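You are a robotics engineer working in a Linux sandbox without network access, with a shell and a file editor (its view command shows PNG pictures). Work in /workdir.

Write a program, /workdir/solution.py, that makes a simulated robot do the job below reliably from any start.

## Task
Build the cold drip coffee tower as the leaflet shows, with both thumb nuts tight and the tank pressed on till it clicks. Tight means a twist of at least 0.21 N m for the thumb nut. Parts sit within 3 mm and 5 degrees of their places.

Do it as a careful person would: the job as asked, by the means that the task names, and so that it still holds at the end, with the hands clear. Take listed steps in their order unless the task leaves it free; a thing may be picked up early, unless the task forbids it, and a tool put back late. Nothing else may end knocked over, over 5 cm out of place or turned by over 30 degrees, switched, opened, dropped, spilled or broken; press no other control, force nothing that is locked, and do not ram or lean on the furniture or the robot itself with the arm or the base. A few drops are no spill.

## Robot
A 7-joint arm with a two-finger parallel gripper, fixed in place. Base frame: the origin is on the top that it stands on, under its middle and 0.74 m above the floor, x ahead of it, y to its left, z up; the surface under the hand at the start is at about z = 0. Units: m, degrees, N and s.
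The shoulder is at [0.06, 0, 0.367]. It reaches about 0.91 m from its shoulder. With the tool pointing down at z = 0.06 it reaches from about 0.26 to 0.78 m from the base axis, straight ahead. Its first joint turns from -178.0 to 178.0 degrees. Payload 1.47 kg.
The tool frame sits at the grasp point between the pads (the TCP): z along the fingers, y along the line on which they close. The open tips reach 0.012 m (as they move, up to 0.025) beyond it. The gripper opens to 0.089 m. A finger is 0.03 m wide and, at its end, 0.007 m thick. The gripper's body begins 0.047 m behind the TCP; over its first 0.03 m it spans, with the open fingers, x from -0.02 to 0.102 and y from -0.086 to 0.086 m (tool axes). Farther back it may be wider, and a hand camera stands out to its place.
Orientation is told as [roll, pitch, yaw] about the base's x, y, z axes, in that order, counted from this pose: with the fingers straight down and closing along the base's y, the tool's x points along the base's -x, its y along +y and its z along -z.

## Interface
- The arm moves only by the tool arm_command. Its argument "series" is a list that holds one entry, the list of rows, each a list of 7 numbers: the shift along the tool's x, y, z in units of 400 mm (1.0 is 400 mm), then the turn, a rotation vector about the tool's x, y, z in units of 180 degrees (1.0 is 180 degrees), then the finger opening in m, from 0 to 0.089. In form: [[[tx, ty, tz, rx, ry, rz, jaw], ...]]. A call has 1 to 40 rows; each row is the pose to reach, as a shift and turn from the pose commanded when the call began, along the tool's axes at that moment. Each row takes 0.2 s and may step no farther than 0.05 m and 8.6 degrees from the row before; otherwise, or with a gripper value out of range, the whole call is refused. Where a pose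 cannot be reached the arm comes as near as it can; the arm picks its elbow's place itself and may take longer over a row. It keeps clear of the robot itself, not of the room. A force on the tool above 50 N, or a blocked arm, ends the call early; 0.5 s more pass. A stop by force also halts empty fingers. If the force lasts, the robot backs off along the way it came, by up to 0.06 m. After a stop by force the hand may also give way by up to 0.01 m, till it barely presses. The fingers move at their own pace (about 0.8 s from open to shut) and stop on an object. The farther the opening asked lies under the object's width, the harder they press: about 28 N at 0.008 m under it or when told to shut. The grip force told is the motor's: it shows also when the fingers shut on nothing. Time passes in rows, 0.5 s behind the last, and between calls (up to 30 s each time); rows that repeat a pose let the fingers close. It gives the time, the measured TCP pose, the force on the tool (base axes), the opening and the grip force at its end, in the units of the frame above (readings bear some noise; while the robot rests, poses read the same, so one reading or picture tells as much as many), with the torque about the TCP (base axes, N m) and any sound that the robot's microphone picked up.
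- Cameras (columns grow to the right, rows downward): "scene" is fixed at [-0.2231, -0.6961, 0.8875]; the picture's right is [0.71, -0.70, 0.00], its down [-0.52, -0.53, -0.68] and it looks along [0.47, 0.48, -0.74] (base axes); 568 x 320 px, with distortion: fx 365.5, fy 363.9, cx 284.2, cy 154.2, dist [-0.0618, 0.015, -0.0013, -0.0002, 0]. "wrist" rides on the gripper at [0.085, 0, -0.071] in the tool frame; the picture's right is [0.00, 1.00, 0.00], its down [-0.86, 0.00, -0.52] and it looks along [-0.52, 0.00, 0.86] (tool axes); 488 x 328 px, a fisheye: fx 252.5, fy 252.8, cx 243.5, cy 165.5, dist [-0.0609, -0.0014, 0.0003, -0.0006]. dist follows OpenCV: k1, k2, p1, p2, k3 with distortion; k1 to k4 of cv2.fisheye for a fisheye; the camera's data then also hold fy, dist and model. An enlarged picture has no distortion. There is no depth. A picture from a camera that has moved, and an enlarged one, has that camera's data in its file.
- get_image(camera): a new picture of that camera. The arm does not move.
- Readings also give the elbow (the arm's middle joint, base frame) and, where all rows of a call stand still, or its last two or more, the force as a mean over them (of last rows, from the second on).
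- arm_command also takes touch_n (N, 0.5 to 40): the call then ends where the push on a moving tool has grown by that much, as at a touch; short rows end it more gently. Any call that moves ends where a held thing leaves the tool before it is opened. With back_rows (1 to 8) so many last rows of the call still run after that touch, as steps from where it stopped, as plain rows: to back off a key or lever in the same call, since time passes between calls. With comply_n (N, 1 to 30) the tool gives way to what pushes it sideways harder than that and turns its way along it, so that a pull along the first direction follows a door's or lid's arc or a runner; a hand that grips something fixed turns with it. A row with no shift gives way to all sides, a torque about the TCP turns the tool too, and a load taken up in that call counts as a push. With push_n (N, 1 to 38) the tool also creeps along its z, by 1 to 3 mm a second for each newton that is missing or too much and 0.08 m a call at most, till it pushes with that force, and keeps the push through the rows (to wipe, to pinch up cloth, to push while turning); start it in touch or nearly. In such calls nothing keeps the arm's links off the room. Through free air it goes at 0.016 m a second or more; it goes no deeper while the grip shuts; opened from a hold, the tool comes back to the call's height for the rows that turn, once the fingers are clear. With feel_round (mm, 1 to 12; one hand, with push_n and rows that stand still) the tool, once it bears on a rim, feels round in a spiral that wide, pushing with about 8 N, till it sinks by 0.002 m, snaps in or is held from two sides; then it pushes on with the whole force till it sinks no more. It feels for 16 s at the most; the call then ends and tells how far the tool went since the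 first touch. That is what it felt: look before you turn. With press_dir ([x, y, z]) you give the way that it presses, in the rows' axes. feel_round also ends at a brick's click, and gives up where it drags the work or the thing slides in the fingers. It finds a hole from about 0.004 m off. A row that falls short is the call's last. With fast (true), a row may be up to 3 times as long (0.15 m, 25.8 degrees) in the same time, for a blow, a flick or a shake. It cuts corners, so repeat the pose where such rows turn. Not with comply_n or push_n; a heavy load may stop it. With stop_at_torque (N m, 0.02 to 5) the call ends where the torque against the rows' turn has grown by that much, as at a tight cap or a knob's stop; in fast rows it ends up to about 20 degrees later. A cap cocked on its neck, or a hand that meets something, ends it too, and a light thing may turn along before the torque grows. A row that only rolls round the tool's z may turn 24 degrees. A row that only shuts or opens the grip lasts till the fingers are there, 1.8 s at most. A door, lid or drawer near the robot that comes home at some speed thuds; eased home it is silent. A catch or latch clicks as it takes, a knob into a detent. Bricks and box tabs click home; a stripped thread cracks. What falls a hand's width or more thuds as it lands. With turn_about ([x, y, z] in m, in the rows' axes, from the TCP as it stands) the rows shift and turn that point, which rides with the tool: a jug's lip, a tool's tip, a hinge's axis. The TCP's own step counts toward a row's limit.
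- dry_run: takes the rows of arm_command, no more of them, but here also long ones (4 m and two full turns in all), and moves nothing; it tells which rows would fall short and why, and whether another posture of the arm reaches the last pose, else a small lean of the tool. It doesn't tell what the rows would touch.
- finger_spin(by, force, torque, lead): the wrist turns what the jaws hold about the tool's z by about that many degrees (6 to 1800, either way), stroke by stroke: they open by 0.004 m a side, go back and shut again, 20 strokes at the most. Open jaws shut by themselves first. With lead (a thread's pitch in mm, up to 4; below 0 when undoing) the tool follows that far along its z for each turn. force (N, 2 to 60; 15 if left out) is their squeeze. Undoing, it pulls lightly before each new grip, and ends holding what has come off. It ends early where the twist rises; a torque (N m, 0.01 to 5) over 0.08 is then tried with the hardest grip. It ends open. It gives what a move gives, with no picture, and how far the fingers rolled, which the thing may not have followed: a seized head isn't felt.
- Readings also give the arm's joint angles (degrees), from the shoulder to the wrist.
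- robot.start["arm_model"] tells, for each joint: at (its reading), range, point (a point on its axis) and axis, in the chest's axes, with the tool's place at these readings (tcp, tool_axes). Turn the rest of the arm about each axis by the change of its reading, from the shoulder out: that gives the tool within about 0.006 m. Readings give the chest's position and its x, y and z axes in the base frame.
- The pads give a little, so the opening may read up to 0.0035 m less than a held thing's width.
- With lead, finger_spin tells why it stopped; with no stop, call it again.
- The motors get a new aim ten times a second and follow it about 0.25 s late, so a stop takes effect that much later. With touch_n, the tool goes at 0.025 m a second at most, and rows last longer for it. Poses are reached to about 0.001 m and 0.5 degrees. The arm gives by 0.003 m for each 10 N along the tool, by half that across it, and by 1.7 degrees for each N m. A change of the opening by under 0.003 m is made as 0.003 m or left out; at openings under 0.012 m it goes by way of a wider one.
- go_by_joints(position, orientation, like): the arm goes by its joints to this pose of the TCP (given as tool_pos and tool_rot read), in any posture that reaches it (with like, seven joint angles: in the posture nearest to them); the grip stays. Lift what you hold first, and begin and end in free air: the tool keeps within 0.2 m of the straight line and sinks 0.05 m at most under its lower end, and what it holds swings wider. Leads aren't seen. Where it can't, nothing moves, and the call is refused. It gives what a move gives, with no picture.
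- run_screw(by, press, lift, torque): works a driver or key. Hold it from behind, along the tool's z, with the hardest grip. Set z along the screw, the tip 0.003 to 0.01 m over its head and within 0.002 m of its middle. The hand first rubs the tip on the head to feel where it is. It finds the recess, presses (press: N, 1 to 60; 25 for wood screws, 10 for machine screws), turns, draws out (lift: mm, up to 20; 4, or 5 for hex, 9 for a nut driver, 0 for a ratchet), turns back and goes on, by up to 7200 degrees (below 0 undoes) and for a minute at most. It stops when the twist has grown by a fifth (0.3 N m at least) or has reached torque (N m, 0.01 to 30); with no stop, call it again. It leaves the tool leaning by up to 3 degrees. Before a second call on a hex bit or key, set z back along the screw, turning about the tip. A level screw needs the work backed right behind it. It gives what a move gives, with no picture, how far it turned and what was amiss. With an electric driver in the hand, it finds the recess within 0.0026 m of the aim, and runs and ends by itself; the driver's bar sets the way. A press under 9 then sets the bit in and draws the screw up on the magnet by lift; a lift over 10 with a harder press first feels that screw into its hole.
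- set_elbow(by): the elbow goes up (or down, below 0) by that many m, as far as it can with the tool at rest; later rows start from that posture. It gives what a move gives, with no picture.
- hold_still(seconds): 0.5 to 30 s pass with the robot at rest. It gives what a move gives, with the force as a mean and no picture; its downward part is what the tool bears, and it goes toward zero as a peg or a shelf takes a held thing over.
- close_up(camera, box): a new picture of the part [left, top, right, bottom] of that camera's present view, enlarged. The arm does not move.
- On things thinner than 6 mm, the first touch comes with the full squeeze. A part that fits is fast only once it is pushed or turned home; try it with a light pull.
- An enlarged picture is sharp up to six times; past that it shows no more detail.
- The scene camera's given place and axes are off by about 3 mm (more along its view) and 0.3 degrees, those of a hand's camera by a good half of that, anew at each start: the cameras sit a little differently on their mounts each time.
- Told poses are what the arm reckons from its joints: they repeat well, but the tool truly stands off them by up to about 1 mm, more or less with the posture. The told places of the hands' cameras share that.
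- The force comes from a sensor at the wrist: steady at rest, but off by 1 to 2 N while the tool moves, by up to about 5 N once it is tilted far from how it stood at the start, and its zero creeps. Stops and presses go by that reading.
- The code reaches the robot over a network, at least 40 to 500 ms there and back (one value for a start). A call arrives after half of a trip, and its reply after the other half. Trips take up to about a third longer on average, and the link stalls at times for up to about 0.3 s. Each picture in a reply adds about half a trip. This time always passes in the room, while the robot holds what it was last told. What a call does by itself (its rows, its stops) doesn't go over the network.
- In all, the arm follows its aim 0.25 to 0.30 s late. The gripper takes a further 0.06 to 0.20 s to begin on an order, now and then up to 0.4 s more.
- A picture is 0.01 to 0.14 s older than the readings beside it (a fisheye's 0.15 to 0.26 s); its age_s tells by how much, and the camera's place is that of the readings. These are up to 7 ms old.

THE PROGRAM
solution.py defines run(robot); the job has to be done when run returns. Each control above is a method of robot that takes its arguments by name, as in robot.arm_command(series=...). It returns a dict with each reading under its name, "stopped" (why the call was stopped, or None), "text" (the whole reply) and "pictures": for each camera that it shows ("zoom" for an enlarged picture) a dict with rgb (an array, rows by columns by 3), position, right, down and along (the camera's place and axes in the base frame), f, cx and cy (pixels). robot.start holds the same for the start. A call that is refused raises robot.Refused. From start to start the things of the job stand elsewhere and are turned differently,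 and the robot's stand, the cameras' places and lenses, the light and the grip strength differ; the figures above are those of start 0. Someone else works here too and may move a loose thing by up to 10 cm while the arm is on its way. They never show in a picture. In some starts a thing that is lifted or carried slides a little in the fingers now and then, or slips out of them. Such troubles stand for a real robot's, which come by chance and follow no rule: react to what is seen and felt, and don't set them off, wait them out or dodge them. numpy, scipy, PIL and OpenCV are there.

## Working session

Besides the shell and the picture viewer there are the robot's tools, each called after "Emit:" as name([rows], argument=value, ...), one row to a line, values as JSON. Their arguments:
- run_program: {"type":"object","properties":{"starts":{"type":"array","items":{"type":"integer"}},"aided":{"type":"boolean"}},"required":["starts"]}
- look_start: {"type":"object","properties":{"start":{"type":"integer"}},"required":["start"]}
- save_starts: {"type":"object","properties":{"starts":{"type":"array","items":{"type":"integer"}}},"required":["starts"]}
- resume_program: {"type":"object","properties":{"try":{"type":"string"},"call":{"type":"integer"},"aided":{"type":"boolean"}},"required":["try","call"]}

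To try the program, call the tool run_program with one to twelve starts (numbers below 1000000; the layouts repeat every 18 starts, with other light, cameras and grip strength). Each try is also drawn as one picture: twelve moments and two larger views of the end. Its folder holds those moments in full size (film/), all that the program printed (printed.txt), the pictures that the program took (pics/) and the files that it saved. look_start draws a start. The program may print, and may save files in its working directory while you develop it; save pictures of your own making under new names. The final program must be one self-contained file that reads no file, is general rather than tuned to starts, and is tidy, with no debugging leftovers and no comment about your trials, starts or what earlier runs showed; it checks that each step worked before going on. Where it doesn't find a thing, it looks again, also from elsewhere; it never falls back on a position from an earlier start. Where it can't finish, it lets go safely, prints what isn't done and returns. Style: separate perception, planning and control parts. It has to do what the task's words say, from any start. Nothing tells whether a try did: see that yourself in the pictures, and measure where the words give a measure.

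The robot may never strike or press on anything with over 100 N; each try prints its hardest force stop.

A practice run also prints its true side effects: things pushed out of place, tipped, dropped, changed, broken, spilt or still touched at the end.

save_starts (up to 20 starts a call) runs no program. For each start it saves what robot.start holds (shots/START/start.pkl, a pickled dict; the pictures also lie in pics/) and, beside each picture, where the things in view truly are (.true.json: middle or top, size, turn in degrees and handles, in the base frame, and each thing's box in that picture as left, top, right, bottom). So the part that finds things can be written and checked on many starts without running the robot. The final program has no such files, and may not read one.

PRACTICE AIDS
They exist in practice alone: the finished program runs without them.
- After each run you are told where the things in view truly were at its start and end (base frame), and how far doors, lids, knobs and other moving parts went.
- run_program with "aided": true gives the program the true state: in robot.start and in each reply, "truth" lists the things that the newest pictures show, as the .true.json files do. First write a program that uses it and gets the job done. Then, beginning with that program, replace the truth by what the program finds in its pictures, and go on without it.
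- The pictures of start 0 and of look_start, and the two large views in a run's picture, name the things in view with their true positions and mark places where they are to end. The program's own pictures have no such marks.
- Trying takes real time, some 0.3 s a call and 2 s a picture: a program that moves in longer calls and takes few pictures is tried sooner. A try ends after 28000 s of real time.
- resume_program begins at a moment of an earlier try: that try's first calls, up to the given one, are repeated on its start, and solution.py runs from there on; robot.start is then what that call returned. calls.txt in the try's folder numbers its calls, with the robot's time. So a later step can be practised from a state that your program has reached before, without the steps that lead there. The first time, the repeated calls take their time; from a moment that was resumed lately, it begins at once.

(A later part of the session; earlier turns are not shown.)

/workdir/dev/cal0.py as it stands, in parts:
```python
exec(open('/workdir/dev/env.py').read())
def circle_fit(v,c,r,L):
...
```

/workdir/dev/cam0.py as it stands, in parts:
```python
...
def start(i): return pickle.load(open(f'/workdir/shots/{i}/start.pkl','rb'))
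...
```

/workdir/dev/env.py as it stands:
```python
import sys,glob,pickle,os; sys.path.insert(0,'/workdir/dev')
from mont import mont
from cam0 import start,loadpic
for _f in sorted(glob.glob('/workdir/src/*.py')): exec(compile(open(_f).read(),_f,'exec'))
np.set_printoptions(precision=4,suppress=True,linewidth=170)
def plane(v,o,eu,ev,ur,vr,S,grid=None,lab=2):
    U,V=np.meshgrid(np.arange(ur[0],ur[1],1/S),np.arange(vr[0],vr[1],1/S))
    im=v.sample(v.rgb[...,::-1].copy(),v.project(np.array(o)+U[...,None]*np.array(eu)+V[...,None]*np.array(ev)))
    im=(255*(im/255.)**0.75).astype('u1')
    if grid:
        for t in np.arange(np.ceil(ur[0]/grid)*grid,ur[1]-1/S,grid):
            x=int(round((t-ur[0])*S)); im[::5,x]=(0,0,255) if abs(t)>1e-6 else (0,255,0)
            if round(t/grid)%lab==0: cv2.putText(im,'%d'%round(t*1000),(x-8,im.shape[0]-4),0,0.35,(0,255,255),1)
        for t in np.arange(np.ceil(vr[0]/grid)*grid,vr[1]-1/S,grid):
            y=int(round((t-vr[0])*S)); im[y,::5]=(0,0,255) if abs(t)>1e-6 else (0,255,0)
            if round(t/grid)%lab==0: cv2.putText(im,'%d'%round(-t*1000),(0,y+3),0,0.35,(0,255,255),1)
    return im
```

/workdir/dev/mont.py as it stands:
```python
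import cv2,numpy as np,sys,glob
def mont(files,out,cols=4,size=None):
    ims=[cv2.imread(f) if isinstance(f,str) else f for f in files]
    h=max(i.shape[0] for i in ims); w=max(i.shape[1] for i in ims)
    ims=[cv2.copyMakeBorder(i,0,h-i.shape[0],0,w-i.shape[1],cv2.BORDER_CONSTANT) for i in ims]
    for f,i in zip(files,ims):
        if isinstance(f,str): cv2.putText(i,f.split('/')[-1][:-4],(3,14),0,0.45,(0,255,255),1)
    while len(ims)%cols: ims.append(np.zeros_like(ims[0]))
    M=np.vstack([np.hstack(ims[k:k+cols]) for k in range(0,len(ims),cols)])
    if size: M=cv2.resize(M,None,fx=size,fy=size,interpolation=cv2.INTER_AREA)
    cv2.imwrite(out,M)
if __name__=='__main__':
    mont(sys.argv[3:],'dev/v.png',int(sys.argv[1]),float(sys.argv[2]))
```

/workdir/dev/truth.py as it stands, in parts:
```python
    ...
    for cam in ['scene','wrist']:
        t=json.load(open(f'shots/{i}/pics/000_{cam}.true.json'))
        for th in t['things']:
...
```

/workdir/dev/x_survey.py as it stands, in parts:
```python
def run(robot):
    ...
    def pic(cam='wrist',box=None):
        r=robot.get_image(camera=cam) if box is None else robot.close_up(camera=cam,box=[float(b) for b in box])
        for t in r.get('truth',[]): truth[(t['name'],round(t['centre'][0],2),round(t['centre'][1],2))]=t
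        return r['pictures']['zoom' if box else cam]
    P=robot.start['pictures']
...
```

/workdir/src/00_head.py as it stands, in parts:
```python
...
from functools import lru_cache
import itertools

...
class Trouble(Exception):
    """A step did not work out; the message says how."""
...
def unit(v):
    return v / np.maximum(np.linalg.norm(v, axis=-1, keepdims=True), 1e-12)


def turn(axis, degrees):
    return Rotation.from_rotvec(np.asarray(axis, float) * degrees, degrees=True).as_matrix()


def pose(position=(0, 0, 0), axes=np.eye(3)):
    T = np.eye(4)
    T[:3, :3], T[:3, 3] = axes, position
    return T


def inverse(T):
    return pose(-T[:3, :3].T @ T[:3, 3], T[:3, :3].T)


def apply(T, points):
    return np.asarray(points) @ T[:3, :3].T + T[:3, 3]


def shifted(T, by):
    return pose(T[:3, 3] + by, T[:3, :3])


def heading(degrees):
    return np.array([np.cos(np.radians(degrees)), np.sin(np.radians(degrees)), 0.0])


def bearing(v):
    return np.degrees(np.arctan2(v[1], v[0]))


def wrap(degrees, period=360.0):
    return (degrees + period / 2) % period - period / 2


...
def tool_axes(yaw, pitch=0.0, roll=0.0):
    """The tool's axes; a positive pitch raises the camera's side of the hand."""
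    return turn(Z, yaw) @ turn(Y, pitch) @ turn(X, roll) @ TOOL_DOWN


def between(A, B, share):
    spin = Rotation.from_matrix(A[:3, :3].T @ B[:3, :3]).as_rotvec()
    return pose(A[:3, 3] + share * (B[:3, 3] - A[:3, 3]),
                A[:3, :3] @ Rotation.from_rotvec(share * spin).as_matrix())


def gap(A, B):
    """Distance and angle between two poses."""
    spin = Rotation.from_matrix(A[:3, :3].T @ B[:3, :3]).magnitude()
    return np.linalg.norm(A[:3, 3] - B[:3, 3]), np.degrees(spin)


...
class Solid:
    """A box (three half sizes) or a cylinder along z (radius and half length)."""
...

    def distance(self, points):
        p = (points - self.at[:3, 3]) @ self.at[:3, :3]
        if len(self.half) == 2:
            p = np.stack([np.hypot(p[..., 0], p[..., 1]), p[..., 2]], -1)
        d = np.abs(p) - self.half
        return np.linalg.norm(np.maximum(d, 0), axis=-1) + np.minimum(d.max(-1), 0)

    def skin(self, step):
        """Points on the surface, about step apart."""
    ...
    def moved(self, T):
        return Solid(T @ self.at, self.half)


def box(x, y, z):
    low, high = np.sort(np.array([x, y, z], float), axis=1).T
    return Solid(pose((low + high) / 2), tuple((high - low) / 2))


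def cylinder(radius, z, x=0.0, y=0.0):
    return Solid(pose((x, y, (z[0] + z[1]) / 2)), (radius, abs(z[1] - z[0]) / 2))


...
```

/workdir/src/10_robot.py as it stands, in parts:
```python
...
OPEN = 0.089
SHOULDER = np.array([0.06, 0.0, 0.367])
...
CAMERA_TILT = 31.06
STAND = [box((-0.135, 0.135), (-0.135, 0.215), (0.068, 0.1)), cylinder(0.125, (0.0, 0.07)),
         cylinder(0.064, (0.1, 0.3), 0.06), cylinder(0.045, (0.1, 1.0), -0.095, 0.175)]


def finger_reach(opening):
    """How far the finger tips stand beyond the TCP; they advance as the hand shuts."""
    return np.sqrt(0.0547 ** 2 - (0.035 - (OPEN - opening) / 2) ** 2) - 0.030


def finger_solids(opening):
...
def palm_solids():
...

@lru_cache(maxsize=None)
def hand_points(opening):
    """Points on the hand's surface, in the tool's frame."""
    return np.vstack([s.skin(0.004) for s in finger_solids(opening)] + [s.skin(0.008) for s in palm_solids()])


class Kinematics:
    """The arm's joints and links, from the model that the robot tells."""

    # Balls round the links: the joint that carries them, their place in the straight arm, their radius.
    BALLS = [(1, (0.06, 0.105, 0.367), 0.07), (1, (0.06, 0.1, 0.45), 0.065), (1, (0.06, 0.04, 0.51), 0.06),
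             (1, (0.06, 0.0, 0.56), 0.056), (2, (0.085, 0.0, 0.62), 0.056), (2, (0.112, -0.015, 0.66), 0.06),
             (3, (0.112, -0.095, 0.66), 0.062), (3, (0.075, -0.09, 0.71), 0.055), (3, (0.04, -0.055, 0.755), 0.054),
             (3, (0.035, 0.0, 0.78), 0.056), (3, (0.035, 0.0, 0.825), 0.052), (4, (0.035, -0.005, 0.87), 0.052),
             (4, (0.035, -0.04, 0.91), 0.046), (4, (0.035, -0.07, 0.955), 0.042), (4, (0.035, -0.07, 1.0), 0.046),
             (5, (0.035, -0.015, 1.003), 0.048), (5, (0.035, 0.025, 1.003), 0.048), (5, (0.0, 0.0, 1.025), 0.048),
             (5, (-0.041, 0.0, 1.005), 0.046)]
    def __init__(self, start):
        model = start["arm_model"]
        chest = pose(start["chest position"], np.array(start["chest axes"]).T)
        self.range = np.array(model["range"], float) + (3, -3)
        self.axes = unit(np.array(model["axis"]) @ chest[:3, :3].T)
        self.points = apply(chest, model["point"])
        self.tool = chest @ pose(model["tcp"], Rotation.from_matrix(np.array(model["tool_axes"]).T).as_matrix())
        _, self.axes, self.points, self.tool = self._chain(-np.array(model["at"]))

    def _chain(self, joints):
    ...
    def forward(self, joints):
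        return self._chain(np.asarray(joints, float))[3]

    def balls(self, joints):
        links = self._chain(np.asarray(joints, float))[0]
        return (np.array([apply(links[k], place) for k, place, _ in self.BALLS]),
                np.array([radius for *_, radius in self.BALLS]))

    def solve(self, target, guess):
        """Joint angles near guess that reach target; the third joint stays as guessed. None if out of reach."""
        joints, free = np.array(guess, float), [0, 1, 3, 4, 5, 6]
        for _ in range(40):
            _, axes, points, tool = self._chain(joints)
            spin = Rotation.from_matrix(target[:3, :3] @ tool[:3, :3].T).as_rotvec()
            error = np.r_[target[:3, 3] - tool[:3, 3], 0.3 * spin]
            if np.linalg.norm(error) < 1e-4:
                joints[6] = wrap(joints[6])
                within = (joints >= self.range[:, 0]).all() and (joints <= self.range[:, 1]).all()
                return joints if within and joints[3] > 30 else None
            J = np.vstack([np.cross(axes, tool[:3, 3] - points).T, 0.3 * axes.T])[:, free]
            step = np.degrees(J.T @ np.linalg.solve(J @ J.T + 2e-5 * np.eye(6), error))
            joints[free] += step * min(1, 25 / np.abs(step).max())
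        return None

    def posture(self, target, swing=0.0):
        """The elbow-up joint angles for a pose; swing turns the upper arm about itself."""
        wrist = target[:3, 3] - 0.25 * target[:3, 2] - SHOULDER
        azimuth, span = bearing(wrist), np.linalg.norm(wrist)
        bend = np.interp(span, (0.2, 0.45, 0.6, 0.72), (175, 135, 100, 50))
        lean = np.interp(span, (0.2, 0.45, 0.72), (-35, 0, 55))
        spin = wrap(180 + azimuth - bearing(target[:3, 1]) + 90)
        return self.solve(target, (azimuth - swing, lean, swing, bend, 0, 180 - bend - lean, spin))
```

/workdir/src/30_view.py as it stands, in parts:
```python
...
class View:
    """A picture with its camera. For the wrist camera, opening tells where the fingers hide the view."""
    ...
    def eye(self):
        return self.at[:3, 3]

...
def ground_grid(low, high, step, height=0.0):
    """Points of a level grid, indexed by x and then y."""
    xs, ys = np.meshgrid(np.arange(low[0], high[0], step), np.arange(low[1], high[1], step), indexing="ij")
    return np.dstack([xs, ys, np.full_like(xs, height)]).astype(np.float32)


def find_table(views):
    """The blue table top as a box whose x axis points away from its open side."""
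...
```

View /workdir/dev/v.png

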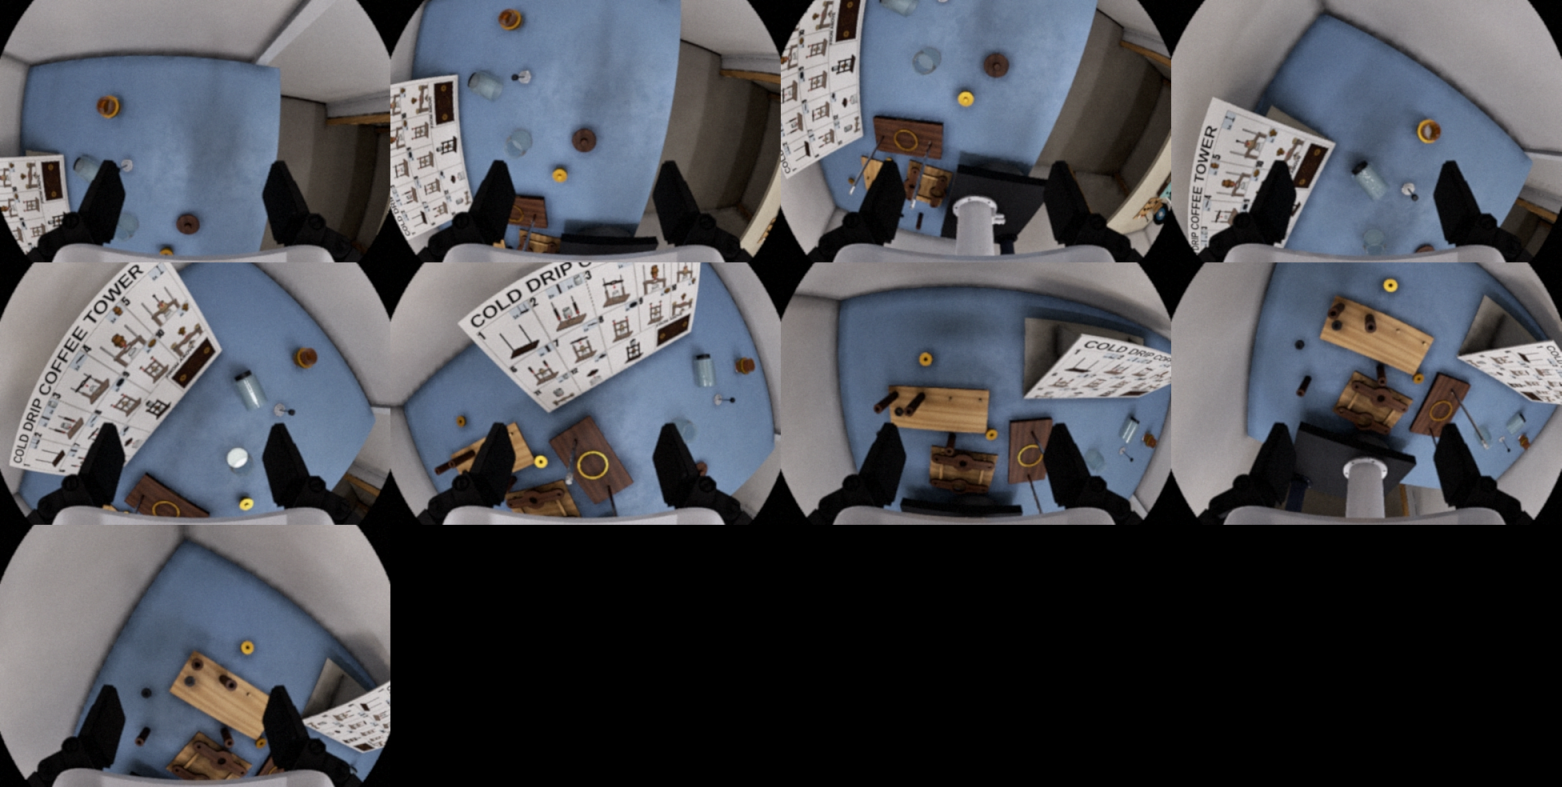

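```bash
cd /workdir; python3 - <<'E'
import re
s=open('src/10_robot.py').read()
i=s.index('    def solve(self')
s=s[:i]+'''    def solve(self, target, guess):
        """Joint angles near guess that reach target; the third joint stays as guessed. None if out of reach."""
        joints, free = np.array(guess, float), [0, 1, 3, 4, 5, 6]
        for _ in range(25):
            _, axes, points, tool = self._chain(joints)
            spin = Rotation.from_matrix(target[:3, :3] @ tool[:3, :3].T).as_rotvec()
            error = np.r_[target[:3, 3] - tool[:3, 3], 0.3 * spin]
            if np.linalg.norm(error) < 1e-4:
                return joints
            J = np.vstack([np.cross(axes, tool[:3, 3] - points).T, 0.3 * axes.T])[:, free]
            step = np.degrees(J.T @ np.linalg.solve(J @ J.T + 2e-5 * np.eye(6), error))
            joints[free] += step * min(1, 25 / np.abs(step).max())
        return None

    def allows(self, joints):
        return joints is not None and ((joints >= self.range[:, 0]) & (joints <= self.range[:, 1])).all()

    def postures(self, target):
        """Elbow-up joint angles for a pose: first with the arm in one plane, then with the elbow swung aside."""
        wrist = target[:3, 3] - 0.25 * target[:3, 2] - SHOULDER
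        azimuth, span = bearing(wrist), np.linalg.norm(wrist)
        bend = np.interp(span, (0.2, 0.45, 0.6, 0.72), (175, 135, 100, 50))
        lean = np.interp(span, (0.2, 0.45, 0.72), (-35, 0, 55))
        spin = wrap(180 + azimuth - bearing(target[:3, 1]) + 90)
        sides = [self.solve(target, (azimuth, lean, 0, bend, 0, 180 - bend - lean, spin))] * 2
        for swing in (0, 15, -15, 30, -30, 45, -45, 60, -60):
            if sides[swing < 0] is not None:
                guess = sides[swing < 0].copy()
                guess[0] -= (swing - guess[2]) * np.cos(np.radians(guess[1]))
                guess[2] = swing
                joints = sides[swing < 0] = self.solve(target, guess)
                if joints is not None and self.allows(wrap(joints)):
                    yield wrap(joints)
'''
s=s.replace('''        self.range = np.array(model["range"], float) + (3, -3)
''','''        self.range = np.array(model["range"], float) + (4, -4)
        self.range[3, 0], self.range[6] = 38, (-160, 160)
''')
s=s.replace('''STAND = [box((-0.135, 0.135), (-0.135, 0.215), (0.068, 0.1)), cylinder(0.125, (0.0, 0.07)),
         cylinder(0.064, (0.1, 0.3), 0.06), cylinder(0.045, (0.1, 1.0), -0.095, 0.175)]''','''STAND = [box((-0.135, 0.135), (-0.135, 0.215), (0.068, 0.1)), cylinder(0.125, (0.0, 0.07)),
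         cylinder(0.064, (0.1, 0.3), 0.06)]
POLE = [cylinder(0.032, (0.1, 1.0), -0.095, 0.175), box((-0.15, 0.02), (0.1, 0.25), (0.78, 1.0))]''')
open('src/10_robot.py','w').write(s)
E
cat > src/20_parts.py <<'E'


# ======================================================================================
# Models: the parts. Each part's frame sits in the middle of its foot, with z up as built in.
# ======================================================================================

PLATE_TOP, ROD_X, ROD_TOP = 0.02, 0.07, 0.243


@dataclass(frozen=True, eq=False)
class Hold:
    """A way to hold a part: the tool's pose in the part's frame, and the part's width between the pads."""
    width: float
    tool: np.ndarray


def tip_hold(width, level, pitch=0.0):
    """The pads reach down to level; pitched, they hold near their low corner."""
    aside = 0.007 * np.clip(pitch / 20, -1, 1)
    rise = (0.0155 - abs(aside)) * abs(np.sin(np.radians(pitch)))
    axes = tool_axes(0, pitch)
    return Hold(width, pose(Z * (level + rise) - axes @ (-aside, 0, finger_reach(width)), axes))


def mid_hold(width, level, pitch):
    """The middle of the pads lies on the part's axis at level."""
    return Hold(width, pose(Z * level, tool_axes(0, pitch)))


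def rim_hold(width, radius, yaw):
    """The pads hold a shelf's ring down to its underside, radius away from its middle."""
    return Hold(width, pose(heading(yaw + 90) * radius + Z * (finger_reach(width) - 0.002), tool_axes(yaw)))


@dataclass(eq=False)
class Kind:
    """Fitting holds serve to build the part in; fetching holds only to bring it to a better place."""
    name: str
    solids: list
    fitting: list
    fetching: list = ()
    round: bool = True
    reversible: bool = False

    @property
    def height(self):
        return max(s.at[2, 3] + s.half[-1] for s in self.solids)

    @property
    def radius(self):
        return max(s.half[0] for s in self.solids)


def stack(*steps):
    """Cylinders on top of each other, each given by its radius and the level of its top."""
    levels = [0.0] + [top for _, top in steps]
    return [cylinder(radius, levels[k:k + 2]) for k, (radius, _) in enumerate(steps)]


def leaning(width, level):
    return [tip_hold(width, level, pitch) for pitch in (-15, 15, -25, 25, -35, 35)]


def crosswise(width, level):
    return [mid_hold(width, level, pitch) for pitch in (-45, 45, -55, 55)]


SHELF = [box((-0.084, 0.084), (-0.014, 0.014), (0, 0.01)), cylinder(0.029, (0, 0.01))]
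BASE = Kind("base", [box((-0.1, 0.1), (-0.056, 0.056), (0, PLATE_TOP))]
            + [cylinder(0.004, (PLATE_TOP, ROD_TOP), x) for x in (-ROD_X, ROD_X)], [], round=False)
LONG_SLEEVE = Kind("long sleeve", stack((0.0105, 0.105)), [mid_hold(0.021, 0.085, -45), mid_hold(0.021, 0.085, -55)],
                   [tip_hold(0.021, 0.075)] + crosswise(0.021, 0.075), reversible=True)
SHORT_SLEEVE = Kind("short sleeve", stack((0.0105, 0.075)), [tip_hold(0.021, 0.052), mid_hold(0.021, 0.06, -45)],
                    leaning(0.021, 0.045) + crosswise(0.021, 0.055), reversible=True)
CARAFE = Kind("carafe", stack((0.028, 0.055), (0.0235, 0.075)), [tip_hold(0.056, 0.03)],
              leaning(0.056, 0.03) + crosswise(0.056, 0.04))
WIDE_SHELF = Kind("wide-hole shelf", SHELF, [rim_hold(0.015, 0.0215, 0), rim_hold(0.015, -0.0215, 0)],
                  round=False, reversible=True)
SMALL_SHELF = Kind("small-hole shelf", SHELF, [rim_hold(0.058, 0, yaw) for yaw in (0, 15, -15)],
                   round=False, reversible=True)
CUP = Kind("grounds cup", stack((0.0195, 0.026), (0.0255, 0.038), (0.0195, 0.066)), [tip_hold(0.039, 0.042)],
           leaning(0.039, 0.04) + crosswise(0.051, 0.035))
FILTER = Kind("stem filter", stack((0.0155, 0.004), (0.0025, 0.064), (0.007, 0.076)), [tip_hold(0.014, 0.066)],
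              leaning(0.014, 0.06) + crosswise(0.014, 0.069))
COLLAR = Kind("collar", stack((0.012, 0.008)), [tip_hold(0.024, 0.0015)], leaning(0.024, 0.001), reversible=True)
NUT = Kind("thumb nut", stack((0.008, 0.005), (0.015, 0.015)), [tip_hold(0.03, 0.004)], leaning(0.03, 0.003))
VALVE = Kind("drip valve", stack((0.01, 0.02), (0.018, 0.031), (0.0057, 0.04)), [tip_hold(0.036, 0.022)],
             leaning(0.036, 0.015) + crosswise(0.036, 0.025))
TANK = Kind("tank", stack((0.028, 0.08)), [tip_hold(0.056, 0.04)], leaning(0.056, 0.04) + crosswise(0.056, 0.05))
LID = Kind("lid", stack((0.024, 0.005), (0.029, 0.011), (0.009, 0.029)), [tip_hold(0.018, 0.013)],
           leaning(0.018, 0.0125))


@dataclass(eq=False)
class Thing:
    kind: Kind
    at: np.ndarray

    @property
    def solids(self):
        return [s.moved(self.at) for s in self.kind.solids]

    @property
    def middle(self):
        return apply(self.at, Z * self.kind.height / 2)


@dataclass
class World:
    """What is known of the room. Boards are low enough to carry parts; fixtures are the walls and the leaflet."""
    table: Solid
    fixtures: list
    boards: list = field(default_factory=list)
    base: Thing = None
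    loose: list = field(default_factory=list)
    built: list = field(default_factory=list)

    def solids(self, without=None):
        things = [t for t in [self.base] + self.loose + self.built if t is not None and t is not without]
        return self.fixtures + [s for thing in things for s in thing.solids]
E
rm src/50_plan0.py
cat > src/50_plan.py <<'E'


# ======================================================================================
# Planning: postures, ways and grasps
# ======================================================================================

def walls_round(table):
    depth, width, _ = table.half
    walls = [box((depth, depth + 1), (-2, 2), (0, 3)), box((-2, 2), (width, width + 1), (0, 3)),
             box((-2, 2), (-width - 1, -width), (0, 3))]
    return [wall.moved(table.at) for wall in walls]


def clearance(points, solids, radii=0.0, enough=0.06):
    """The least distance from the points (or balls) to the solids, counted up to enough."""
    middle = (points.min(0) + points.max(0)) / 2
    spread = np.linalg.norm(points - middle, axis=1).max() + np.max(radii)
    near = [s for s in solids if s.distance(middle) < spread + enough]
    return min([enough] + [(s.distance(points) - radii).min() for s in near])


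def along(poses, step):
    """Poses at most step apart on the straight legs between the given ones."""
    yield poses[0]
    for A, B in zip(poses, poses[1:]):
        count = max(1, int(np.ceil(gap(A, B)[0] / step)))
        for k in range(count):
            yield between(A, B, (k + 1) / count)


@dataclass
class Way:
    """Straight legs from a pose in free air, reached with joints, down to the last pose."""
    joints: np.ndarray
    poses: list
    jaw: float
    room: float


@dataclass
class Move:
    """How a part gets from where it is to goal; final tells whether that is its seat."""
    hold: Hold
    pick: Way
    place: Way
    goal: np.ndarray
    final: bool


class Planner:
    ARM_ROOM, TRAVEL_ROOM, HAND_ROOM, AMPLE_ROOM = 0.022, 0.028, 0.0025, 0.008

    def __init__(self, kinematics, world):
        self.kinematics, self.world = kinematics, world

    def arm_is_free(self, joints, solids):
        if not self.kinematics.allows(joints):
            return False
        centres, radii = self.kinematics.balls(joints)
        return min(clearance(centres, solids + POLE, radii), clearance(centres[10:], STAND, radii[10:])) > self.ARM_ROOM

    def is_free(self, joints, points, solids, room):
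        points = apply(self.kinematics.forward(joints), points)
        return (self.arm_is_free(joints, solids) and points[:, 2].min() > room
                and clearance(points, solids + STAND + POLE) > room)

    def posture(self, target, points):
        """Joint angles that put the tool at target in free air, or None."""
        solids = self.world.solids()
        if clearance(apply(target, points), solids + STAND + POLE) < self.TRAVEL_ROOM:
            return None
        return next((q for q in self.kinematics.postures(target) if self.arm_is_free(q, solids)), None)

    def follow(self, poses, solids):
        """Joint angles at the first pose from which the arm can follow the straight legs, or None."""
        stops = list(along(poses, 0.06))
        for joints in self.kinematics.postures(stops[-1]):
            for stop in stops[::-1]:
                before, joints = joints, self.kinematics.solve(stop, joints)
                if not self.arm_is_free(joints, solids) or np.abs(joints - before).max() > 35:
                    break
            else:
                return joints
        return None

    def _rises(self, joints):
        """The same posture, and postures higher up and nearer to the middle of the reach."""
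        yield joints
        tool = self.kinematics.forward(joints)
        outward = (tool[:3, 3] - SHOULDER) * (1, 1, 0)
        inward = unit(outward) * np.clip(np.linalg.norm(outward), 0.33, 0.55) - outward
        for level, share in ((0.22, 0), (0.32, 0), (0.42, 0), (0.42, 1), (0.52, 1)):
            if level > tool[2, 3] + 0.03:
                raised = self.kinematics.solve(shifted(tool, Z * (level - tool[2, 3]) + share * inward), joints)
                if raised is not None:
                    yield raised
        for spread in (0, -25, 25):
            yield np.array([joints[0] + joints[2] + spread, -4, 0, 104, 0, 80, joints[6]])

    def route(self, start, goal, points):
        """Postures to pass on the way from start to goal; the joints move evenly from each to the next."""
        solids = self.world.solids()
        ends = [min(self.TRAVEL_ROOM, clearance(apply(self.kinematics.forward(q), points), solids + STAND) - 0.003)
                for q in (start, goal)]
        stops = list(self._rises(start)) + list(self._rises(goal))[::-1]
        last = len(stops) - 1

        def passable(a, b):
            count = int(np.ceil(np.abs((stops[b] - stops[a]) * (1, 1, 1, 1, 0.5, 0.5, 0.3)).max() / 2.5)) + 1
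            shares = np.linspace(0, 1, count + 1)[1:-1 if b == last else None]
            for share in sorted(shares, key=lambda s: abs(s - 0.5)):
                room = min(self.TRAVEL_ROOM, ends[0] + 0.03 * share if a == 0 else 1,
                           ends[1] + 0.03 * (1 - share) if b == last else 1)
                if not self.is_free(stops[a] + share * (stops[b] - stops[a]), points, solids, room):
                    return False
            return True

        queue, reached = [(0.0, [0])], set()
        while queue:
            cost, path = heapq.heappop(queue)
            if path[-1] in reached or len(path) > 1 and not passable(*path[-2:]):
                continue
            if path[-1] == last:
                return [stops[k] for k in path[1:]]
            reached.add(path[-1])
            for k in set(range(len(stops))) - reached:
                heapq.heappush(queue, (cost + 40 + np.abs(stops[k] - stops[path[-1]])[:6].max(), path + [k]))
        raise Trouble("there is no free way for the arm")

    def way(self, tool, rises, hold, thing, aim=None):
        """The way down to tool and back up, for a hand that takes or leaves thing; None if it is barred.

        Rises are the way's corners as seen from tool."""
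        others = self.world.solids(without=aim)
        poses = [shifted(tool, rise) for rise in rises[::-1]] + [tool]
        for spare in (0.018, 0.012, 0.007):
            jaw = round(min(OPEN, hold.width + spare), 3)
            points = np.vstack([hand_points(jaw), finger_points(hold.width)])
            if apply(tool, points)[:, 2].min() < 0.0005 or clearance(apply(tool, points), STAND + POLE) < 0.012:
                continue
            room = min(clearance(apply(T, points), others) for T in along([shifted(tool, rises[0]), tool], 0.03))
            if room > self.AMPLE_ROOM or room > self.HAND_ROOM and spare < 0.01:
                break
        else:
            return None
        if clearance(apply(tool, palm_points()), thing.solids) < 0.004:
            return None
        load = np.vstack([s.skin(0.006) for s in thing.solids])
        for T in along(poses, 0.03):
            hand = apply(T, hand_points(jaw))
            if (clearance(hand, others) < self.HAND_ROOM or clearance(hand, STAND + POLE) < 0.012
                    or clearance(load + T[:3, 3] - tool[:3, 3], STAND) < 0.003):
                return None
        joints = self.follow(poses, others)
        return None if joints is None else Way(joints, poses, jaw, room)

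    def _best(self, ways, enough=4):
        """The roomiest of the first few ways that are not barred."""
        found = []
        for way in ways:
            if way is not None:
                found.append(way)
                if way.room > 2 * self.AMPLE_ROOM or len(found) == enough:
                    break
        return max(found, key=lambda way: way.room, default=None)

    def _turns(self, thing, hold):
        """The poses of the part that look alike; those come first that put the hand's camera outward."""
        step = 15 if thing.kind.round else 180
        alike = [thing.at]
        if thing.kind.reversible:
            alike.append(thing.at @ pose(Z * thing.kind.height, turn(X, 180)))
        options = []
        for at in alike:
            if abs(at[2, 2]) < 0.95 and thing.kind.round:
                at = pose(at[:3, 3], np.column_stack([np.cross(unit(np.cross(Z, at[:3, 2])), at[:3, 2]),
                                                      unit(np.cross(Z, at[:3, 2])), at[:3, 2]]))
            options += [at @ pose(axes=turn(Z, spin)) for spin in range(0, 360, step)]
        outward = unit((thing.middle - SHOULDER) * (1, 1, 0))
        tools = [(at, at @ hold.tool) for at in options]
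        tools = [(at, tool) for at, tool in tools if tool[2, 2] < -0.5 and abs(tool[2, 1]) < 0.3]
        return [at for at, tool in sorted(tools, key=lambda pair: -pair[1][:3, 0] @ outward)]

    def pick(self, thing, hold):
        outward = unit((thing.middle - SHOULDER) * (1, 1, 0))

        def ways(roll):
            for at in self._turns(thing, hold):
                tool = at @ hold.tool
                tool = tool @ pose(axes=turn(X, roll * np.sign(tool[:3, 1] @ outward)))
                cramped = STAND[0].distance(thing.middle) < 0.16 or roll
                for out in (0.03, 0.08) if cramped else (0,):
                    yield self.way(tool, [Z * 0.018, Z * 0.04 + min(out, 0.03) * outward * bool(roll),
                                          Z * 0.12 + out * outward], hold, thing, thing)

        for roll in (0,) if thing.kind.round else (0, 6, 12, 18, 24):
            way = self._best(ways(roll))
            if way is not None:
                return way
        return None

    def place(self, thing, goal, hold, top):
        """The way down to goal; at its start the part's foot hangs at the level top."""
        placed = Thing(thing.kind, goal)
        rise = max(0.05, top - min(apply(goal, Z * z)[2] for z in (0, thing.kind.height)))
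        return self._best(self.way(at @ hold.tool, [Z * rise], hold, placed, thing) for at in self._turns(placed, hold))

    def free_spots(self, thing):
        """Places on the table with room round them, within easy reach, the nearest to thing first."""
        world = self.world
        spots = ground_grid((-0.6, -0.7), (0.7, 0.7), 0.03).reshape(-1, 3).astype(float)
        others = world.solids(without=thing) + world.boards + STAND
        room = np.min([s.distance(spots + Z * s.at[2, 3].clip(0, 0.08)) for s in others], axis=0) - thing.kind.radius
        inside = (np.abs(apply(inverse(world.table.at), spots)[:, :2]) < np.array(world.table.half[:2]) - 0.08).all(1)
        reach = np.linalg.norm((spots - SHOULDER)[:, :2], axis=1)
        cost = np.linalg.norm(spots - thing.middle, axis=1) * 0.05 - np.minimum(room, 0.09)
        good = inside & (reach > 0.3) & (reach < 0.62) & (room > 0.03)
        return spots[good][np.argsort(cost[good])]

    def move(self, thing, seat):
        """Straight to the seat if one hold serves both ends; else to a free spot where such a hold is possible."""
        kind = thing.kind
        top = ROD_TOP + 0.035 if seat[2, 3] < ROD_TOP else seat[2, 3] + 0.06
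        places = {hold: self.place(thing, seat, hold, top) for hold in kind.fitting}
        fitting = [hold for hold in kind.fitting if places[hold] is not None]
        if not fitting:
            raise Trouble(f"the hand cannot bring the {kind.name} to its place")
        for hold in fitting:
            pick = self.pick(thing, hold)
            if pick is not None:
                return Move(hold, pick, places[hold], seat, True)
        for hold in kind.fitting + list(kind.fetching):
            pick = self.pick(thing, hold)
            if pick is None:
                continue
            for spot in self.free_spots(thing)[:12]:
                goal = pose(spot, turn(Z, bearing(spot - SHOULDER) + 90))
                place = self.place(thing, goal, hold, 0.1)
                if place is not None:
                    return Move(hold, pick, place, goal, False)
        raise Trouble(f"the hand cannot get at the {kind.name}")
E
python3 - <<'E'
s=open('/workdir/src/10_robot.py').read()
i=s.index('@lru_cache'); j=s.index('class Kinematics')
s=s[:i]+'''@lru_cache(maxsize=None)
def finger_points(opening):
    return np.vstack([s.skin(0.005) for s in finger_solids(opening)])


@lru_cache(maxsize=None)
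def palm_points():
    return np.vstack([s.skin(0.008) for s in palm_solids()])


def hand_points(opening):
    """Points on the hand's surface, in the tool's frame."""
    return np.vstack([finger_points(round(opening, 3)), palm_points()])


'''+s[j:]
open('/workdir/src/10_robot.py','w').write(s)
s=open('/workdir/src/00_head.py').read()
s=s.replace('import itertools','import heapq\nimport itertools')
open('/workdir/src/00_head.py','w').write(s)
E
cat > dev/truthworld.py <<'E'

NAMES={'drip tower base':BASE,'drip valve':VALVE,'grounds cup':CUP,'long sleeve':LONG_SLEEVE,'rod collar':COLLAR,'short sleeve':SHORT_SLEEVE,'small carafe':CARAFE,'small hole shelf':SMALL_SHELF,'stem filter':FILTER,'tank lid':LID,'thumb nut':NUT,'water tank':TANK,'wide hole shelf':WIDE_SHELF}
def true_thing(t):
    k=NAMES[t['name']]; R=turn(Z,t['yaw'])@turn(Y,t['tilt'])
    c=np.array(t['centre'],float)
    if t['tilt']==0:
        c[2]=t['foot_top_z'][0]; return Thing(k,pose(c,R))
    return Thing(k,pose(c-R[:,2]*k.height/2,R))
def true_world(table,truth):
    w=World(table,walls_round(table))
    for t in truth:
        if t['name']=='leaflet':
            T=pose(np.array(t['centre'])*(1,1,0),turn(Z,t['yaw']))
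            if T[:3,1]@table.at[:3,0]<0: T=T@pose(axes=turn(Z,180))
            w.fixtures+=[Solid(T@pose((0,-0.0965+0.074,0.129),turn(X,-30)),(0.21,0.003,0.15)),box((-0.21,0.21),(0,0.097),(0,0.18)).moved(T)]
        elif t['name'] in NAMES:
            th=true_thing(t)
            if th.kind is BASE: w.base=th
            else: w.loose.append(th)
        else: w.boards.append(Solid(pose(t['centre'],turn(Z,t['yaw'])),tuple(np.array(t['size'])/2)))
    if len(w.fixtures)==3: w.fixtures.append(box((0.17,1),(-0.33,0.12),(0.02,0.29)).moved(table.at))
    sh=[t for t in w.loose if t.kind in (WIDE_SHELF,SMALL_SHELF)]
    if len(sh)==2: w.boards.append(box((-0.1,0.1),(-0.095,0.095),(-0.02,0)).moved(between(sh[0].at,sh[1].at,0.5)))
    return w
def seats():
    b=PLATE_TOP
    return [(LONG_SLEEVE,-ROD_X,b),(LONG_SLEEVE,ROD_X,b),(CARAFE,0,b),(WIDE_SHELF,0,b+.105),(CUP,0,b+.089),(FILTER,0,b+.092),(SHORT_SLEEVE,-ROD_X,b+.115),(SHORT_SLEEVE,ROD_X,b+.115),
      (SMALL_SHELF,0,b+.19),(COLLAR,-ROD_X,b+.2),(COLLAR,ROD_X,b+.2),(NUT,-ROD_X,b+.208),(NUT,ROD_X,b+.208),(VALVE,0,b+.18),(TANK,0,b+.211),(LID,0,b+.286)]
E
cat > dev/plan_test.py <<'E'
exec(open('/workdir/dev/env.py').read()); exec(open('/workdir/dev/truthworld.py').read())
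import json,time
for i in map(int,sys.argv[1:]):
    s=start(i); P=s['pictures']; table=find_table([View(P['scene']),View(P['wrist'],OPEN)])
    seen={}
    for cam in ['scene','wrist']:
        for th in json.load(open(f'shots/{i}/pics/000_{cam}.true.json'))['things']: seen[(th['name'],tuple(th['centre']))]=th
    w=true_world(table,seen.values()); kin=Kinematics(s); pl=Planner(kin,w); q=np.array(s['joint angles']); out=[]; t0=time.time()
    for kind,x,z in seats():
        seat=w.base.at@pose((x,0,z)); c=[t for t in w.loose if t.kind is kind]
        if c:
            th=c[0]
            try:
                for n in range(3):
                    m=pl.move(th,seat); k=(kind.fitting+list(kind.fetching)).index(m.hold)
                    r1=pl.route(q,m.pick.joints,hand_points(m.pick.jaw)[::3]); w.loose.remove(th)
                    load=apply(inverse(m.hold.tool),np.vstack([s_.skin(0.008) for s_ in kind.solids]))
                    r2=pl.route(m.pick.joints,m.place.joints,np.vstack([hand_points(m.hold.width)[::3],load])); q=m.place.joints
                    out.append('%s%s h%d %.0f/%.0f s%.0f/%.0f r%d%d'%(kind.name[:7],'' if m.final else '*',k,m.pick.room*1000,m.place.room*1000,m.pick.joints[2],m.place.joints[2],len(r1),len(r2)))
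                    if m.final: break
                    th=Thing(kind,m.goal); w.loose.append(th)
            except Trouble as e:
                out.append('!!! %s: %s'%(kind.name,e))
                if th in w.loose: w.loose.remove(th)
        w.built.append(Thing(kind,seat))
    print(i,'%.0fs'%(time.time()-t0),' | '.join(out),flush=True)
E
python3 dev/plan_test.py 0 6
```

```text
0 26s long sl h0 23/7 s0/0 r22 | long sl h0 60/7 s0/0 r22 | carafe h0 60/15 s0/-15 r21 | wide-ho h0 9/8 s0/-15 r12 | grounds h0 20/16 s0/-15 r11 | stem fi h0 60/3 s0/-15 r11 | short s h1 31/7 s0/0 r12 | short s h0 31/7 s0/0 r22 | !!! small-hole shelf: there is no free way for the arm | !!! collar: the hand cannot bring the collar to its place | !!! collar: the hand cannot bring the collar to its place | !!! thumb nut: the hand cannot bring the thumb nut to its place | thumb n* h1 24/50 s30/0 r11 | thumb n h0 56/5 s0/0 r12 | !!! drip valve: the hand cannot bring the drip valve to its place | lid h0 60/8 s0/-15 r12
6 25s long sl h0 24/7 s0/0 r12 | long sl h0 14/7 s0/0 r22 | carafe h0 56/15 s0/15 r12 | !!! wide-hole shelf: there is no free way for the arm | grounds h0 57/16 s0/0 r22 | stem fi* h1 60/60 s0/0 r11 | stem fi h0 60/3 s0/0 r12 | short s h0 60/7 s0/-15 r12 | short s h0 60/7 s0/0 r12 | !!! small-hole shelf: there is no free way for the arm | !!! collar: the hand cannot bring the collar to its place | !!! collar: the hand cannot bring the collar to its place | thumb n h0 27/5 s-15/-15 r22 | thumb n h0 55/5 s0/0 r22 | !!! drip valve: the hand cannot bring the drip valve to its place | lid h0 60/8 s0/0 r11
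```

```bash
cd /workdir; python3 - <<'E'
s=open('/workdir/src/50_plan.py').read()
old=s[s.index("        others = self.world.solids(without=aim)\n"):s.index("        if clearance(apply(tool, palm_points())")]
new='''        poses = [shifted(tool, rise) for rise in rises[::-1]] + [tool]
        lowest = apply(tool, hand_points(hold.width))[:, 2].min()
        others = [s for s in self.world.solids(without=aim) + self.world.boards if s.top > lowest - 0.0003]
        if lowest < 0.0005:
            return None
        for spare in (0.018, 0.012, 0.007):
            jaw = round(min(OPEN, hold.width + spare), 3)
            points = np.vstack([hand_points(jaw), finger_points(hold.width)])
            if clearance(apply(tool, points), STAND + POLE) < 0.012:
                continue
            room = min(clearance(apply(T, points), others) for T in along([shifted(tool, rises[0]), tool], 0.03))
            if room > self.AMPLE_ROOM or room > self.HAND_ROOM and spare < 0.01:
                break
        else:
            return None
'''
s=s.replace(old,new)
open('/workdir/src/50_plan.py','w').write(s)
s=open('/workdir/src/00_head.py').read()
s=s.replace('''    def distance(self, points):''','''    @property
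    def top(self):
        up = np.abs(self.at[2, :3])
        return self.at[2, 3] + (up if len(self.half) == 3 else np.array([np.hypot(*up[:2]), up[2]])) @ self.half

    def distance(self, points):''')
open('/workdir/src/00_head.py','w').write(s)
s=open('/workdir/src/20_parts.py').read()
s=s.replace("return max(s.at[2, 3] + s.half[-1] for s in self.solids)","return max(s.top for s in self.solids)")
open('/workdir/src/20_parts.py','w').write(s)
s=open('/workdir/dev/truthworld.py').read()
s=s.replace("else: w.boards.append(Solid(pose(t['centre'],turn(Z,t['yaw'])),tuple(np.array(t['size'])/2)))","elif t['name']=='parts board': w.boards.append(Solid(pose(np.array(t['centre'])*(1,1,0)+Z*0.005,turn(Z,t['yaw'])),(0.125,0.055,0.005)))").replace("(-0.02,0))","(-0.02,-0.01))")
open('/workdir/dev/truthworld.py','w').write(s)
s=open('/workdir/dev/plan_test.py').read()
s=s.replace("except Trouble as e:\n","except Trouble as e:\n                if os.environ.get('DBG'): import traceback; traceback.print_exc(); print(q,m.pick.joints,m.place.joints,m.pick.poses[0][:3,3],m.place.poses[0][:3,3])\n")
open('/workdir/dev/plan_test.py','w').write(s)
E
DBG=1 python3 dev/plan_test.py 6 2>&1 | grep -v "^ " | cut -c1-900
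```

```text
Traceback (most recent call last):
Trouble: there is no free way for the arm
Traceback (most recent call last):
Trouble: there is no free way for the arm
[-71.4639 -26.0411  15.     140.6546   7.2086  64.7868  -1.9895] [  49.1312   13.4594  -60.      141.4206 -162.2157  -39.2225   70.6872] [-57.6826 -25.9277   0.     146.2651  -0.0069  59.6619  31.3414] [ 0.2952 -0.0166  0.1627] [ 0.2365 -0.2784  0.3007]
[-60.2552 -14.0752   0.     127.0844  -0.0063  66.9901  -1.2324] [  36.568     7.369   -45.      142.4546 -170.3276  -32.6918   79.6628] [-54.6    -23.1447   0.     144.7019  -0.007   58.4423  34.4241] [ 0.3119 -0.0216  0.1591] [ 0.258  -0.278   0.2971]
6 23s long sl h0 24/7 s0/0 r12 | long sl h0 14/7 s0/0 r22 | carafe h0 56/15 s0/15 r12 | !!! wide-hole shelf: there is no free way for the arm | grounds h0 57/21 s0/0 r22 | stem fi* h1 60/60 s0/0 r11 | stem fi h0 60/26 s0/0 r12 | short s h0 60/7 s0/-15 r12 | short s h0 60/7 s0/0 r12 | !!! small-hole shelf: there is no free way for the arm | collar h0 19/8 s0/-15 r12 | collar h0 25/8 s-45/0 r22 | thumb n h0 27/11 s-15/-15 r22 | thumb n h0 55/11 s0/0 r22 | drip va h0 57/30 s0/0 r22 | lid h0 60/60 s0/0 r11
```

```bash
cd /workdir; sed -i 's/        self.range\[3, 0\], self.range\[6\] = 38, (-160, 160)/        self.range[3, 0], self.range[4], self.range[5, 0], self.range[6] = 38, (-110, 110), 5, (-160, 160)/' src/10_robot.py; (python3 dev/plan_test.py 0 1 2 3 4 5 6 7 8 > /tmp/a.txt 2>&1 &  python3 dev/plan_test.py 9 10 11 12 13 14 15 16 17 > /tmp/b.txt 2>&1; wait); cat /tmp/a.txt /tmp/b.txt | python3 -c "
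import sys,re
for l in sys.stdin:
    p=l.strip().split(' | '); print(p[0][:7],' | '.join(x for x in p if '*' in x or '!!!' in x or not ' h0' in x or re.search(r' h\d [0-6]/|/[0-5] s',x)))"
```

```text
0 24s l short s h1 60/7 s0/0 r12 | !!! collar: the hand cannot bring the collar to its place | !!! thumb nut: the hand cannot bring the thumb nut to its place | thumb n* h1 7/50 s0/0 r21
1 34s l grounds* h1 24/55 s0/0 r22 | !!! collar: there is no free way for the arm | !!! thumb nut: the hand cannot get at the thumb nut | lid* h1 60/60 s0/0 r11
2 27s l !!! carafe: the hand cannot bring the carafe to its place | !!! grounds cup: there is no free way for the arm | !!! short sleeve: the hand cannot get at the short sleeve | drip va* h1 55/60 s0/0 r21
3 37s ! 3 37s !!! long sleeve: there is no free way for the arm | !!! long sleeve: there is no free way for the arm | !!! carafe: there is no free way for the arm | !!! wide-hole shelf: the hand cannot get at the wide-hole shelf | !!! grounds cup: there is no free way for the arm | !!! stem filter: there is no free way for the arm | !!! short sleeve: there is no free way for the arm | !!! short sleeve: there is no free way for the arm | !!! small-hole shelf: there is no free way for the arm | !!! collar: there is no free way for the arm | !!! collar: the hand cannot get at the collar | !!! thumb nut: there is no free way for the arm | !!! thumb nut: there is no free way for the arm | !!! drip valve: the hand cannot get at the drip valve | !!! lid: there is no free way for the arm
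4 27s l 4 27s long sl h0 5/7 s0/0 r22 | !!! collar: there is no free way for the arm | !!! thumb nut: there is no free way for the arm | drip va* h1 52/60 s0/0 r11 | lid* h3 4/60 s0/0 r11
5 31s l carafe* h1 18/60 s-45/0 r21 | grounds* h1 60/60 s0/0 r21 | !!! thumb nut: there is no free way for the arm | thumb n* h1 38/30 s0/0 r11 | !!! thumb nut: there is no free way for the arm
6 22s l stem fi* h1 60/60 s0/0 r11 | collar* h1 17/60 s0/0 r21
7 43s l carafe* h1 59/58 s0/0 r21 | grounds* h1 60/60 s0/0 r11 | stem fi* h3 60/60 s0/0 r11 | short s h1 60/7 s0/0 r22 | collar* h3 36/36 s0/0 r21 | !!! lid: there is no free way for the arm
8 27s ! 8 27s !!! long sleeve: there is no free way for the arm | !!! long sleeve: there is no free way for the arm | !!! wide-hole shelf: there is no free way for the arm | !!! grounds cup: there is no free way for the arm | !!! stem filter: there is no free way for the arm | !!! short sleeve: there is no free way for the arm | !!! short sleeve: there is no free way for the arm | !!! small-hole shelf: there is no free way for the arm | !!! collar: there is no free way for the arm | !!! collar: there is no free way for the arm | !!! thumb nut: there is no free way for the arm | !!! thumb nut: there is no free way for the arm | !!! drip valve: there is no free way for the arm | !!! tank: the hand cannot get at the tank | !!! lid: there is no free way for the arm
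9 22s l !!! carafe: the hand cannot bring the carafe to its place | !!! short sleeve: there is no free way for the arm | short s h1 40/7 s0/0 r12 | !!! collar: the hand cannot bring the collar to its place | !!! thumb nut: the hand cannot bring the thumb nut to its place
10 33s  !!! carafe: there is no free way for the arm | !!! stem filter: there is no free way for the arm | thumb n* h5 60/60 s0/15 r11 | thumb n* h1 60/60 s0/0 r11 | thumb n* h1 60/60 s0/0 r11 | !!! lid: the hand cannot get at the lid
11 24s  !!! carafe: the hand cannot bring the carafe to its place | short s h1 48/7 s0/0 r12
12 40s  !!! short sleeve: there is no free way for the arm | !!! short sleeve: the hand cannot get at the short sleeve | collar* h1 44/26 s0/0 r21 | !!! collar: there is no free way for the arm | tank* h5 60/60 s0/0 r11 | lid* h1 60/60 s0/0 r21
13 34s  !!! carafe: the hand cannot bring the carafe to its place | !!! wide-hole shelf: the hand cannot get at the wide-hole shelf | !!! grounds cup: the hand cannot bring the grounds cup to its place | !!! stem filter: the hand cannot bring the stem filter to its place | !!! thumb nut: there is no free way for the arm | !!! thumb nut: the hand cannot get at the thumb nut | !!! drip valve: the hand cannot bring the drip valve to its place
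14 42s  !!! carafe: the hand cannot bring the carafe to its place | !!! grounds cup: the hand cannot bring the grounds cup to its place | !!! stem filter: the hand cannot bring the stem filter to its place | short s h1 59/7 s0/0 r12 | collar* h1 3/23 s0/0 r12 | !!! thumb nut: there is no free way for the arm | !!! thumb nut: there is no free way for the arm | !!! drip valve: the hand cannot bring the drip valve to its place | !!! lid: the hand cannot bring the lid to its place
15 41s  !!! carafe: the hand cannot bring the carafe to its place | !!! grounds cup: the hand cannot bring the grounds cup to its place | !!! stem filter: the hand cannot bring the stem filter to its place | short s h1 8/7 s0/0 r22 | !!! collar: the hand cannot get at the collar | thumb n* h3 5/44 s-15/-30 r22 | !!! lid: the hand cannot bring the lid to its place
16 36s  !!! carafe: there is no free way for the arm | !!! grounds cup: there is no free way for the arm | !!! short sleeve: the hand cannot get at the short sleeve | collar* h3 44/60 s0/0 r21 | thumb n* h1 60/60 s0/15 r21 | thumb n* h1 60/60 s0/0 r11 | thumb n* h1 60/60 s0/0 r11 | thumb n* h1 60/60 s0/0 r11 | drip va* h1 13/34 s-15/-15 r22 | !!! lid: there is no free way for the arm
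17 32s  !!! carafe: the hand cannot bring the carafe to its place | wide-ho h1 39/8 s0/45 r13 | !!! grounds cup: the hand cannot bring the grounds cup to its place | !!! stem filter: the hand cannot bring the stem filter to its place | short s h1 60/7 s0/0 r22 | !!! collar: the hand cannot bring the collar to its place | !!! thumb nut: the hand cannot bring the thumb nut to its place | !!! thumb nut: the hand cannot get at the thumb nut | !!! drip valve: the hand cannot bring the drip valve to its place
```

```bash
cd /workdir; python3 - <<'E'
exec(open('dev/env.py').read())
import json
kin=Kinematics(start(0)); kin.range[3,1]=200
for z in (0.02,0.07,0.15,0.25,0.32):
    out=[]
    for r in (0.17,0.19,0.21,0.23,0.25):
        q=next(kin.postures(pose((0.06+r,0,z),tool_axes(180))),None)
        if q is not None:
            B,R=kin.balls(q); out.append('r%.2f J2 %.0f J4 %.0f J6 %.0f cl %.0f'%(r,q[1],q[3],q[5],1000*clearance(B[10:],STAND,R[10:])))
    print(z,' | '.join(out))
for i in range(18):
    print(i,[(t['name'],t['centre'],t['yaw']) for cam in ('scene','wrist') for t in json.load(open(f'shots/{i}/pics/000_{cam}.true.json'))['things'] if t['name'] in('leaflet','parts board') or 'rack' in t['name']])
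E
```

```text
0.02 
0.07 r0.23 J2 8 J4 171 J6 6 cl 48 | r0.25 J2 7 J4 170 J6 6 cl 60
0.15 r0.19 J2 -58 J4 180 J6 58 cl 55 | r0.21 J2 -36 J4 179 J6 37 cl 60 | r0.23 J2 -27 J4 177 J6 31 cl 60 | r0.25 J2 -22 J4 173 J6 29 cl 60
0.25 r0.17 J2 -70 J4 176 J6 74 cl 60 | r0.19 J2 -62 J4 173 J6 68 cl 60 | r0.21 J2 -54 J4 171 J6 63 cl 60 | r0.23 J2 -47 J4 168 J6 60 cl 60 | r0.25 J2 -41 J4 165 J6 56 cl 60
0.32 r0.17 J2 -69 J4 164 J6 85 cl 60 | r0.19 J2 -63 J4 162 J6 80 cl 60 | r0.21 J2 -57 J4 160 J6 77 cl 60 | r0.23 J2 -51 J4 158 J6 73 cl 60 | r0.25 J2 -46 J4 156 J6 70 cl 60
0 []
1 []
2 []
3 []
4 []
5 []
6 []
7 []
8 []
9 []
10 []
11 []
12 []
13 []
14 []
15 []
16 []
17 []
```

```bash
cd /workdir; python3 - <<'E'
exec(open('dev/env.py').read())
import json
kin=Kinematics(start(0)); kin.range[3,1]=200; kin.range[5,0]=-90
for z in (0.02,0.045,0.07,0.1,0.125):
    out=[]; q=next(kin.postures(pose((0.36,0,z),tool_axes(180))))
    for r in np.arange(0.29,0.14,-0.01):
        q=kin.solve(pose((0.06+r,0,z),tool_axes(180)),q)
        if q is None: break
        B,R=kin.balls(q)
        if round(r*100)%2 and r<0.26: out.append('r%.2f %.0f %.0f %.0f cl%.0f'%(r,q[1],q[3],q[5],1000*clearance(B[10:],STAND,R[10:])))
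    print(z,' | '.join(out))
E
```

```text
0.02 r0.25 22 168 -11 cl60 | r0.23 22 171 -14 cl43 | r0.21 23 175 -17 cl23 | r0.19 24 178 -21 cl3 | r0.17 25 180 -26 cl-17 | r0.15 28 183 -31 cl-36
0.045 r0.25 14 170 -4 cl60 | r0.23 13 174 -7 cl43 | r0.21 12 177 -9 cl23 | r0.19 12 180 -12 cl3 | r0.17 12 184 -16 cl-17 | r0.15 13 187 -20 cl-36
0.07 r0.25 5 172 3 cl60 | r0.23 3 176 2 cl44 | r0.21 1 179 0 cl25 | r0.19 -1 183 -1 cl6 | r0.17 -4 187 -3 cl-13 | r0.15 -6 190 -4 cl-28
0.1 r0.25 -6 173 13 cl60 | r0.23 -9 177 12 cl54 | r0.21 -13 181 13 cl37 | r0.19 -18 185 13 cl21 | r0.17 -24 189 16 cl8 | r0.15 -34 193 21 cl-0
0.125 r0.25 -14 173 21 cl60 | r0.23 -19 177 22 cl60 | r0.21 -24 181 23 cl53 | r0.19 -31 185 26 cl40 | r0.17 -41 189 31 cl30 | r0.15 -55 194 41 cl19
```

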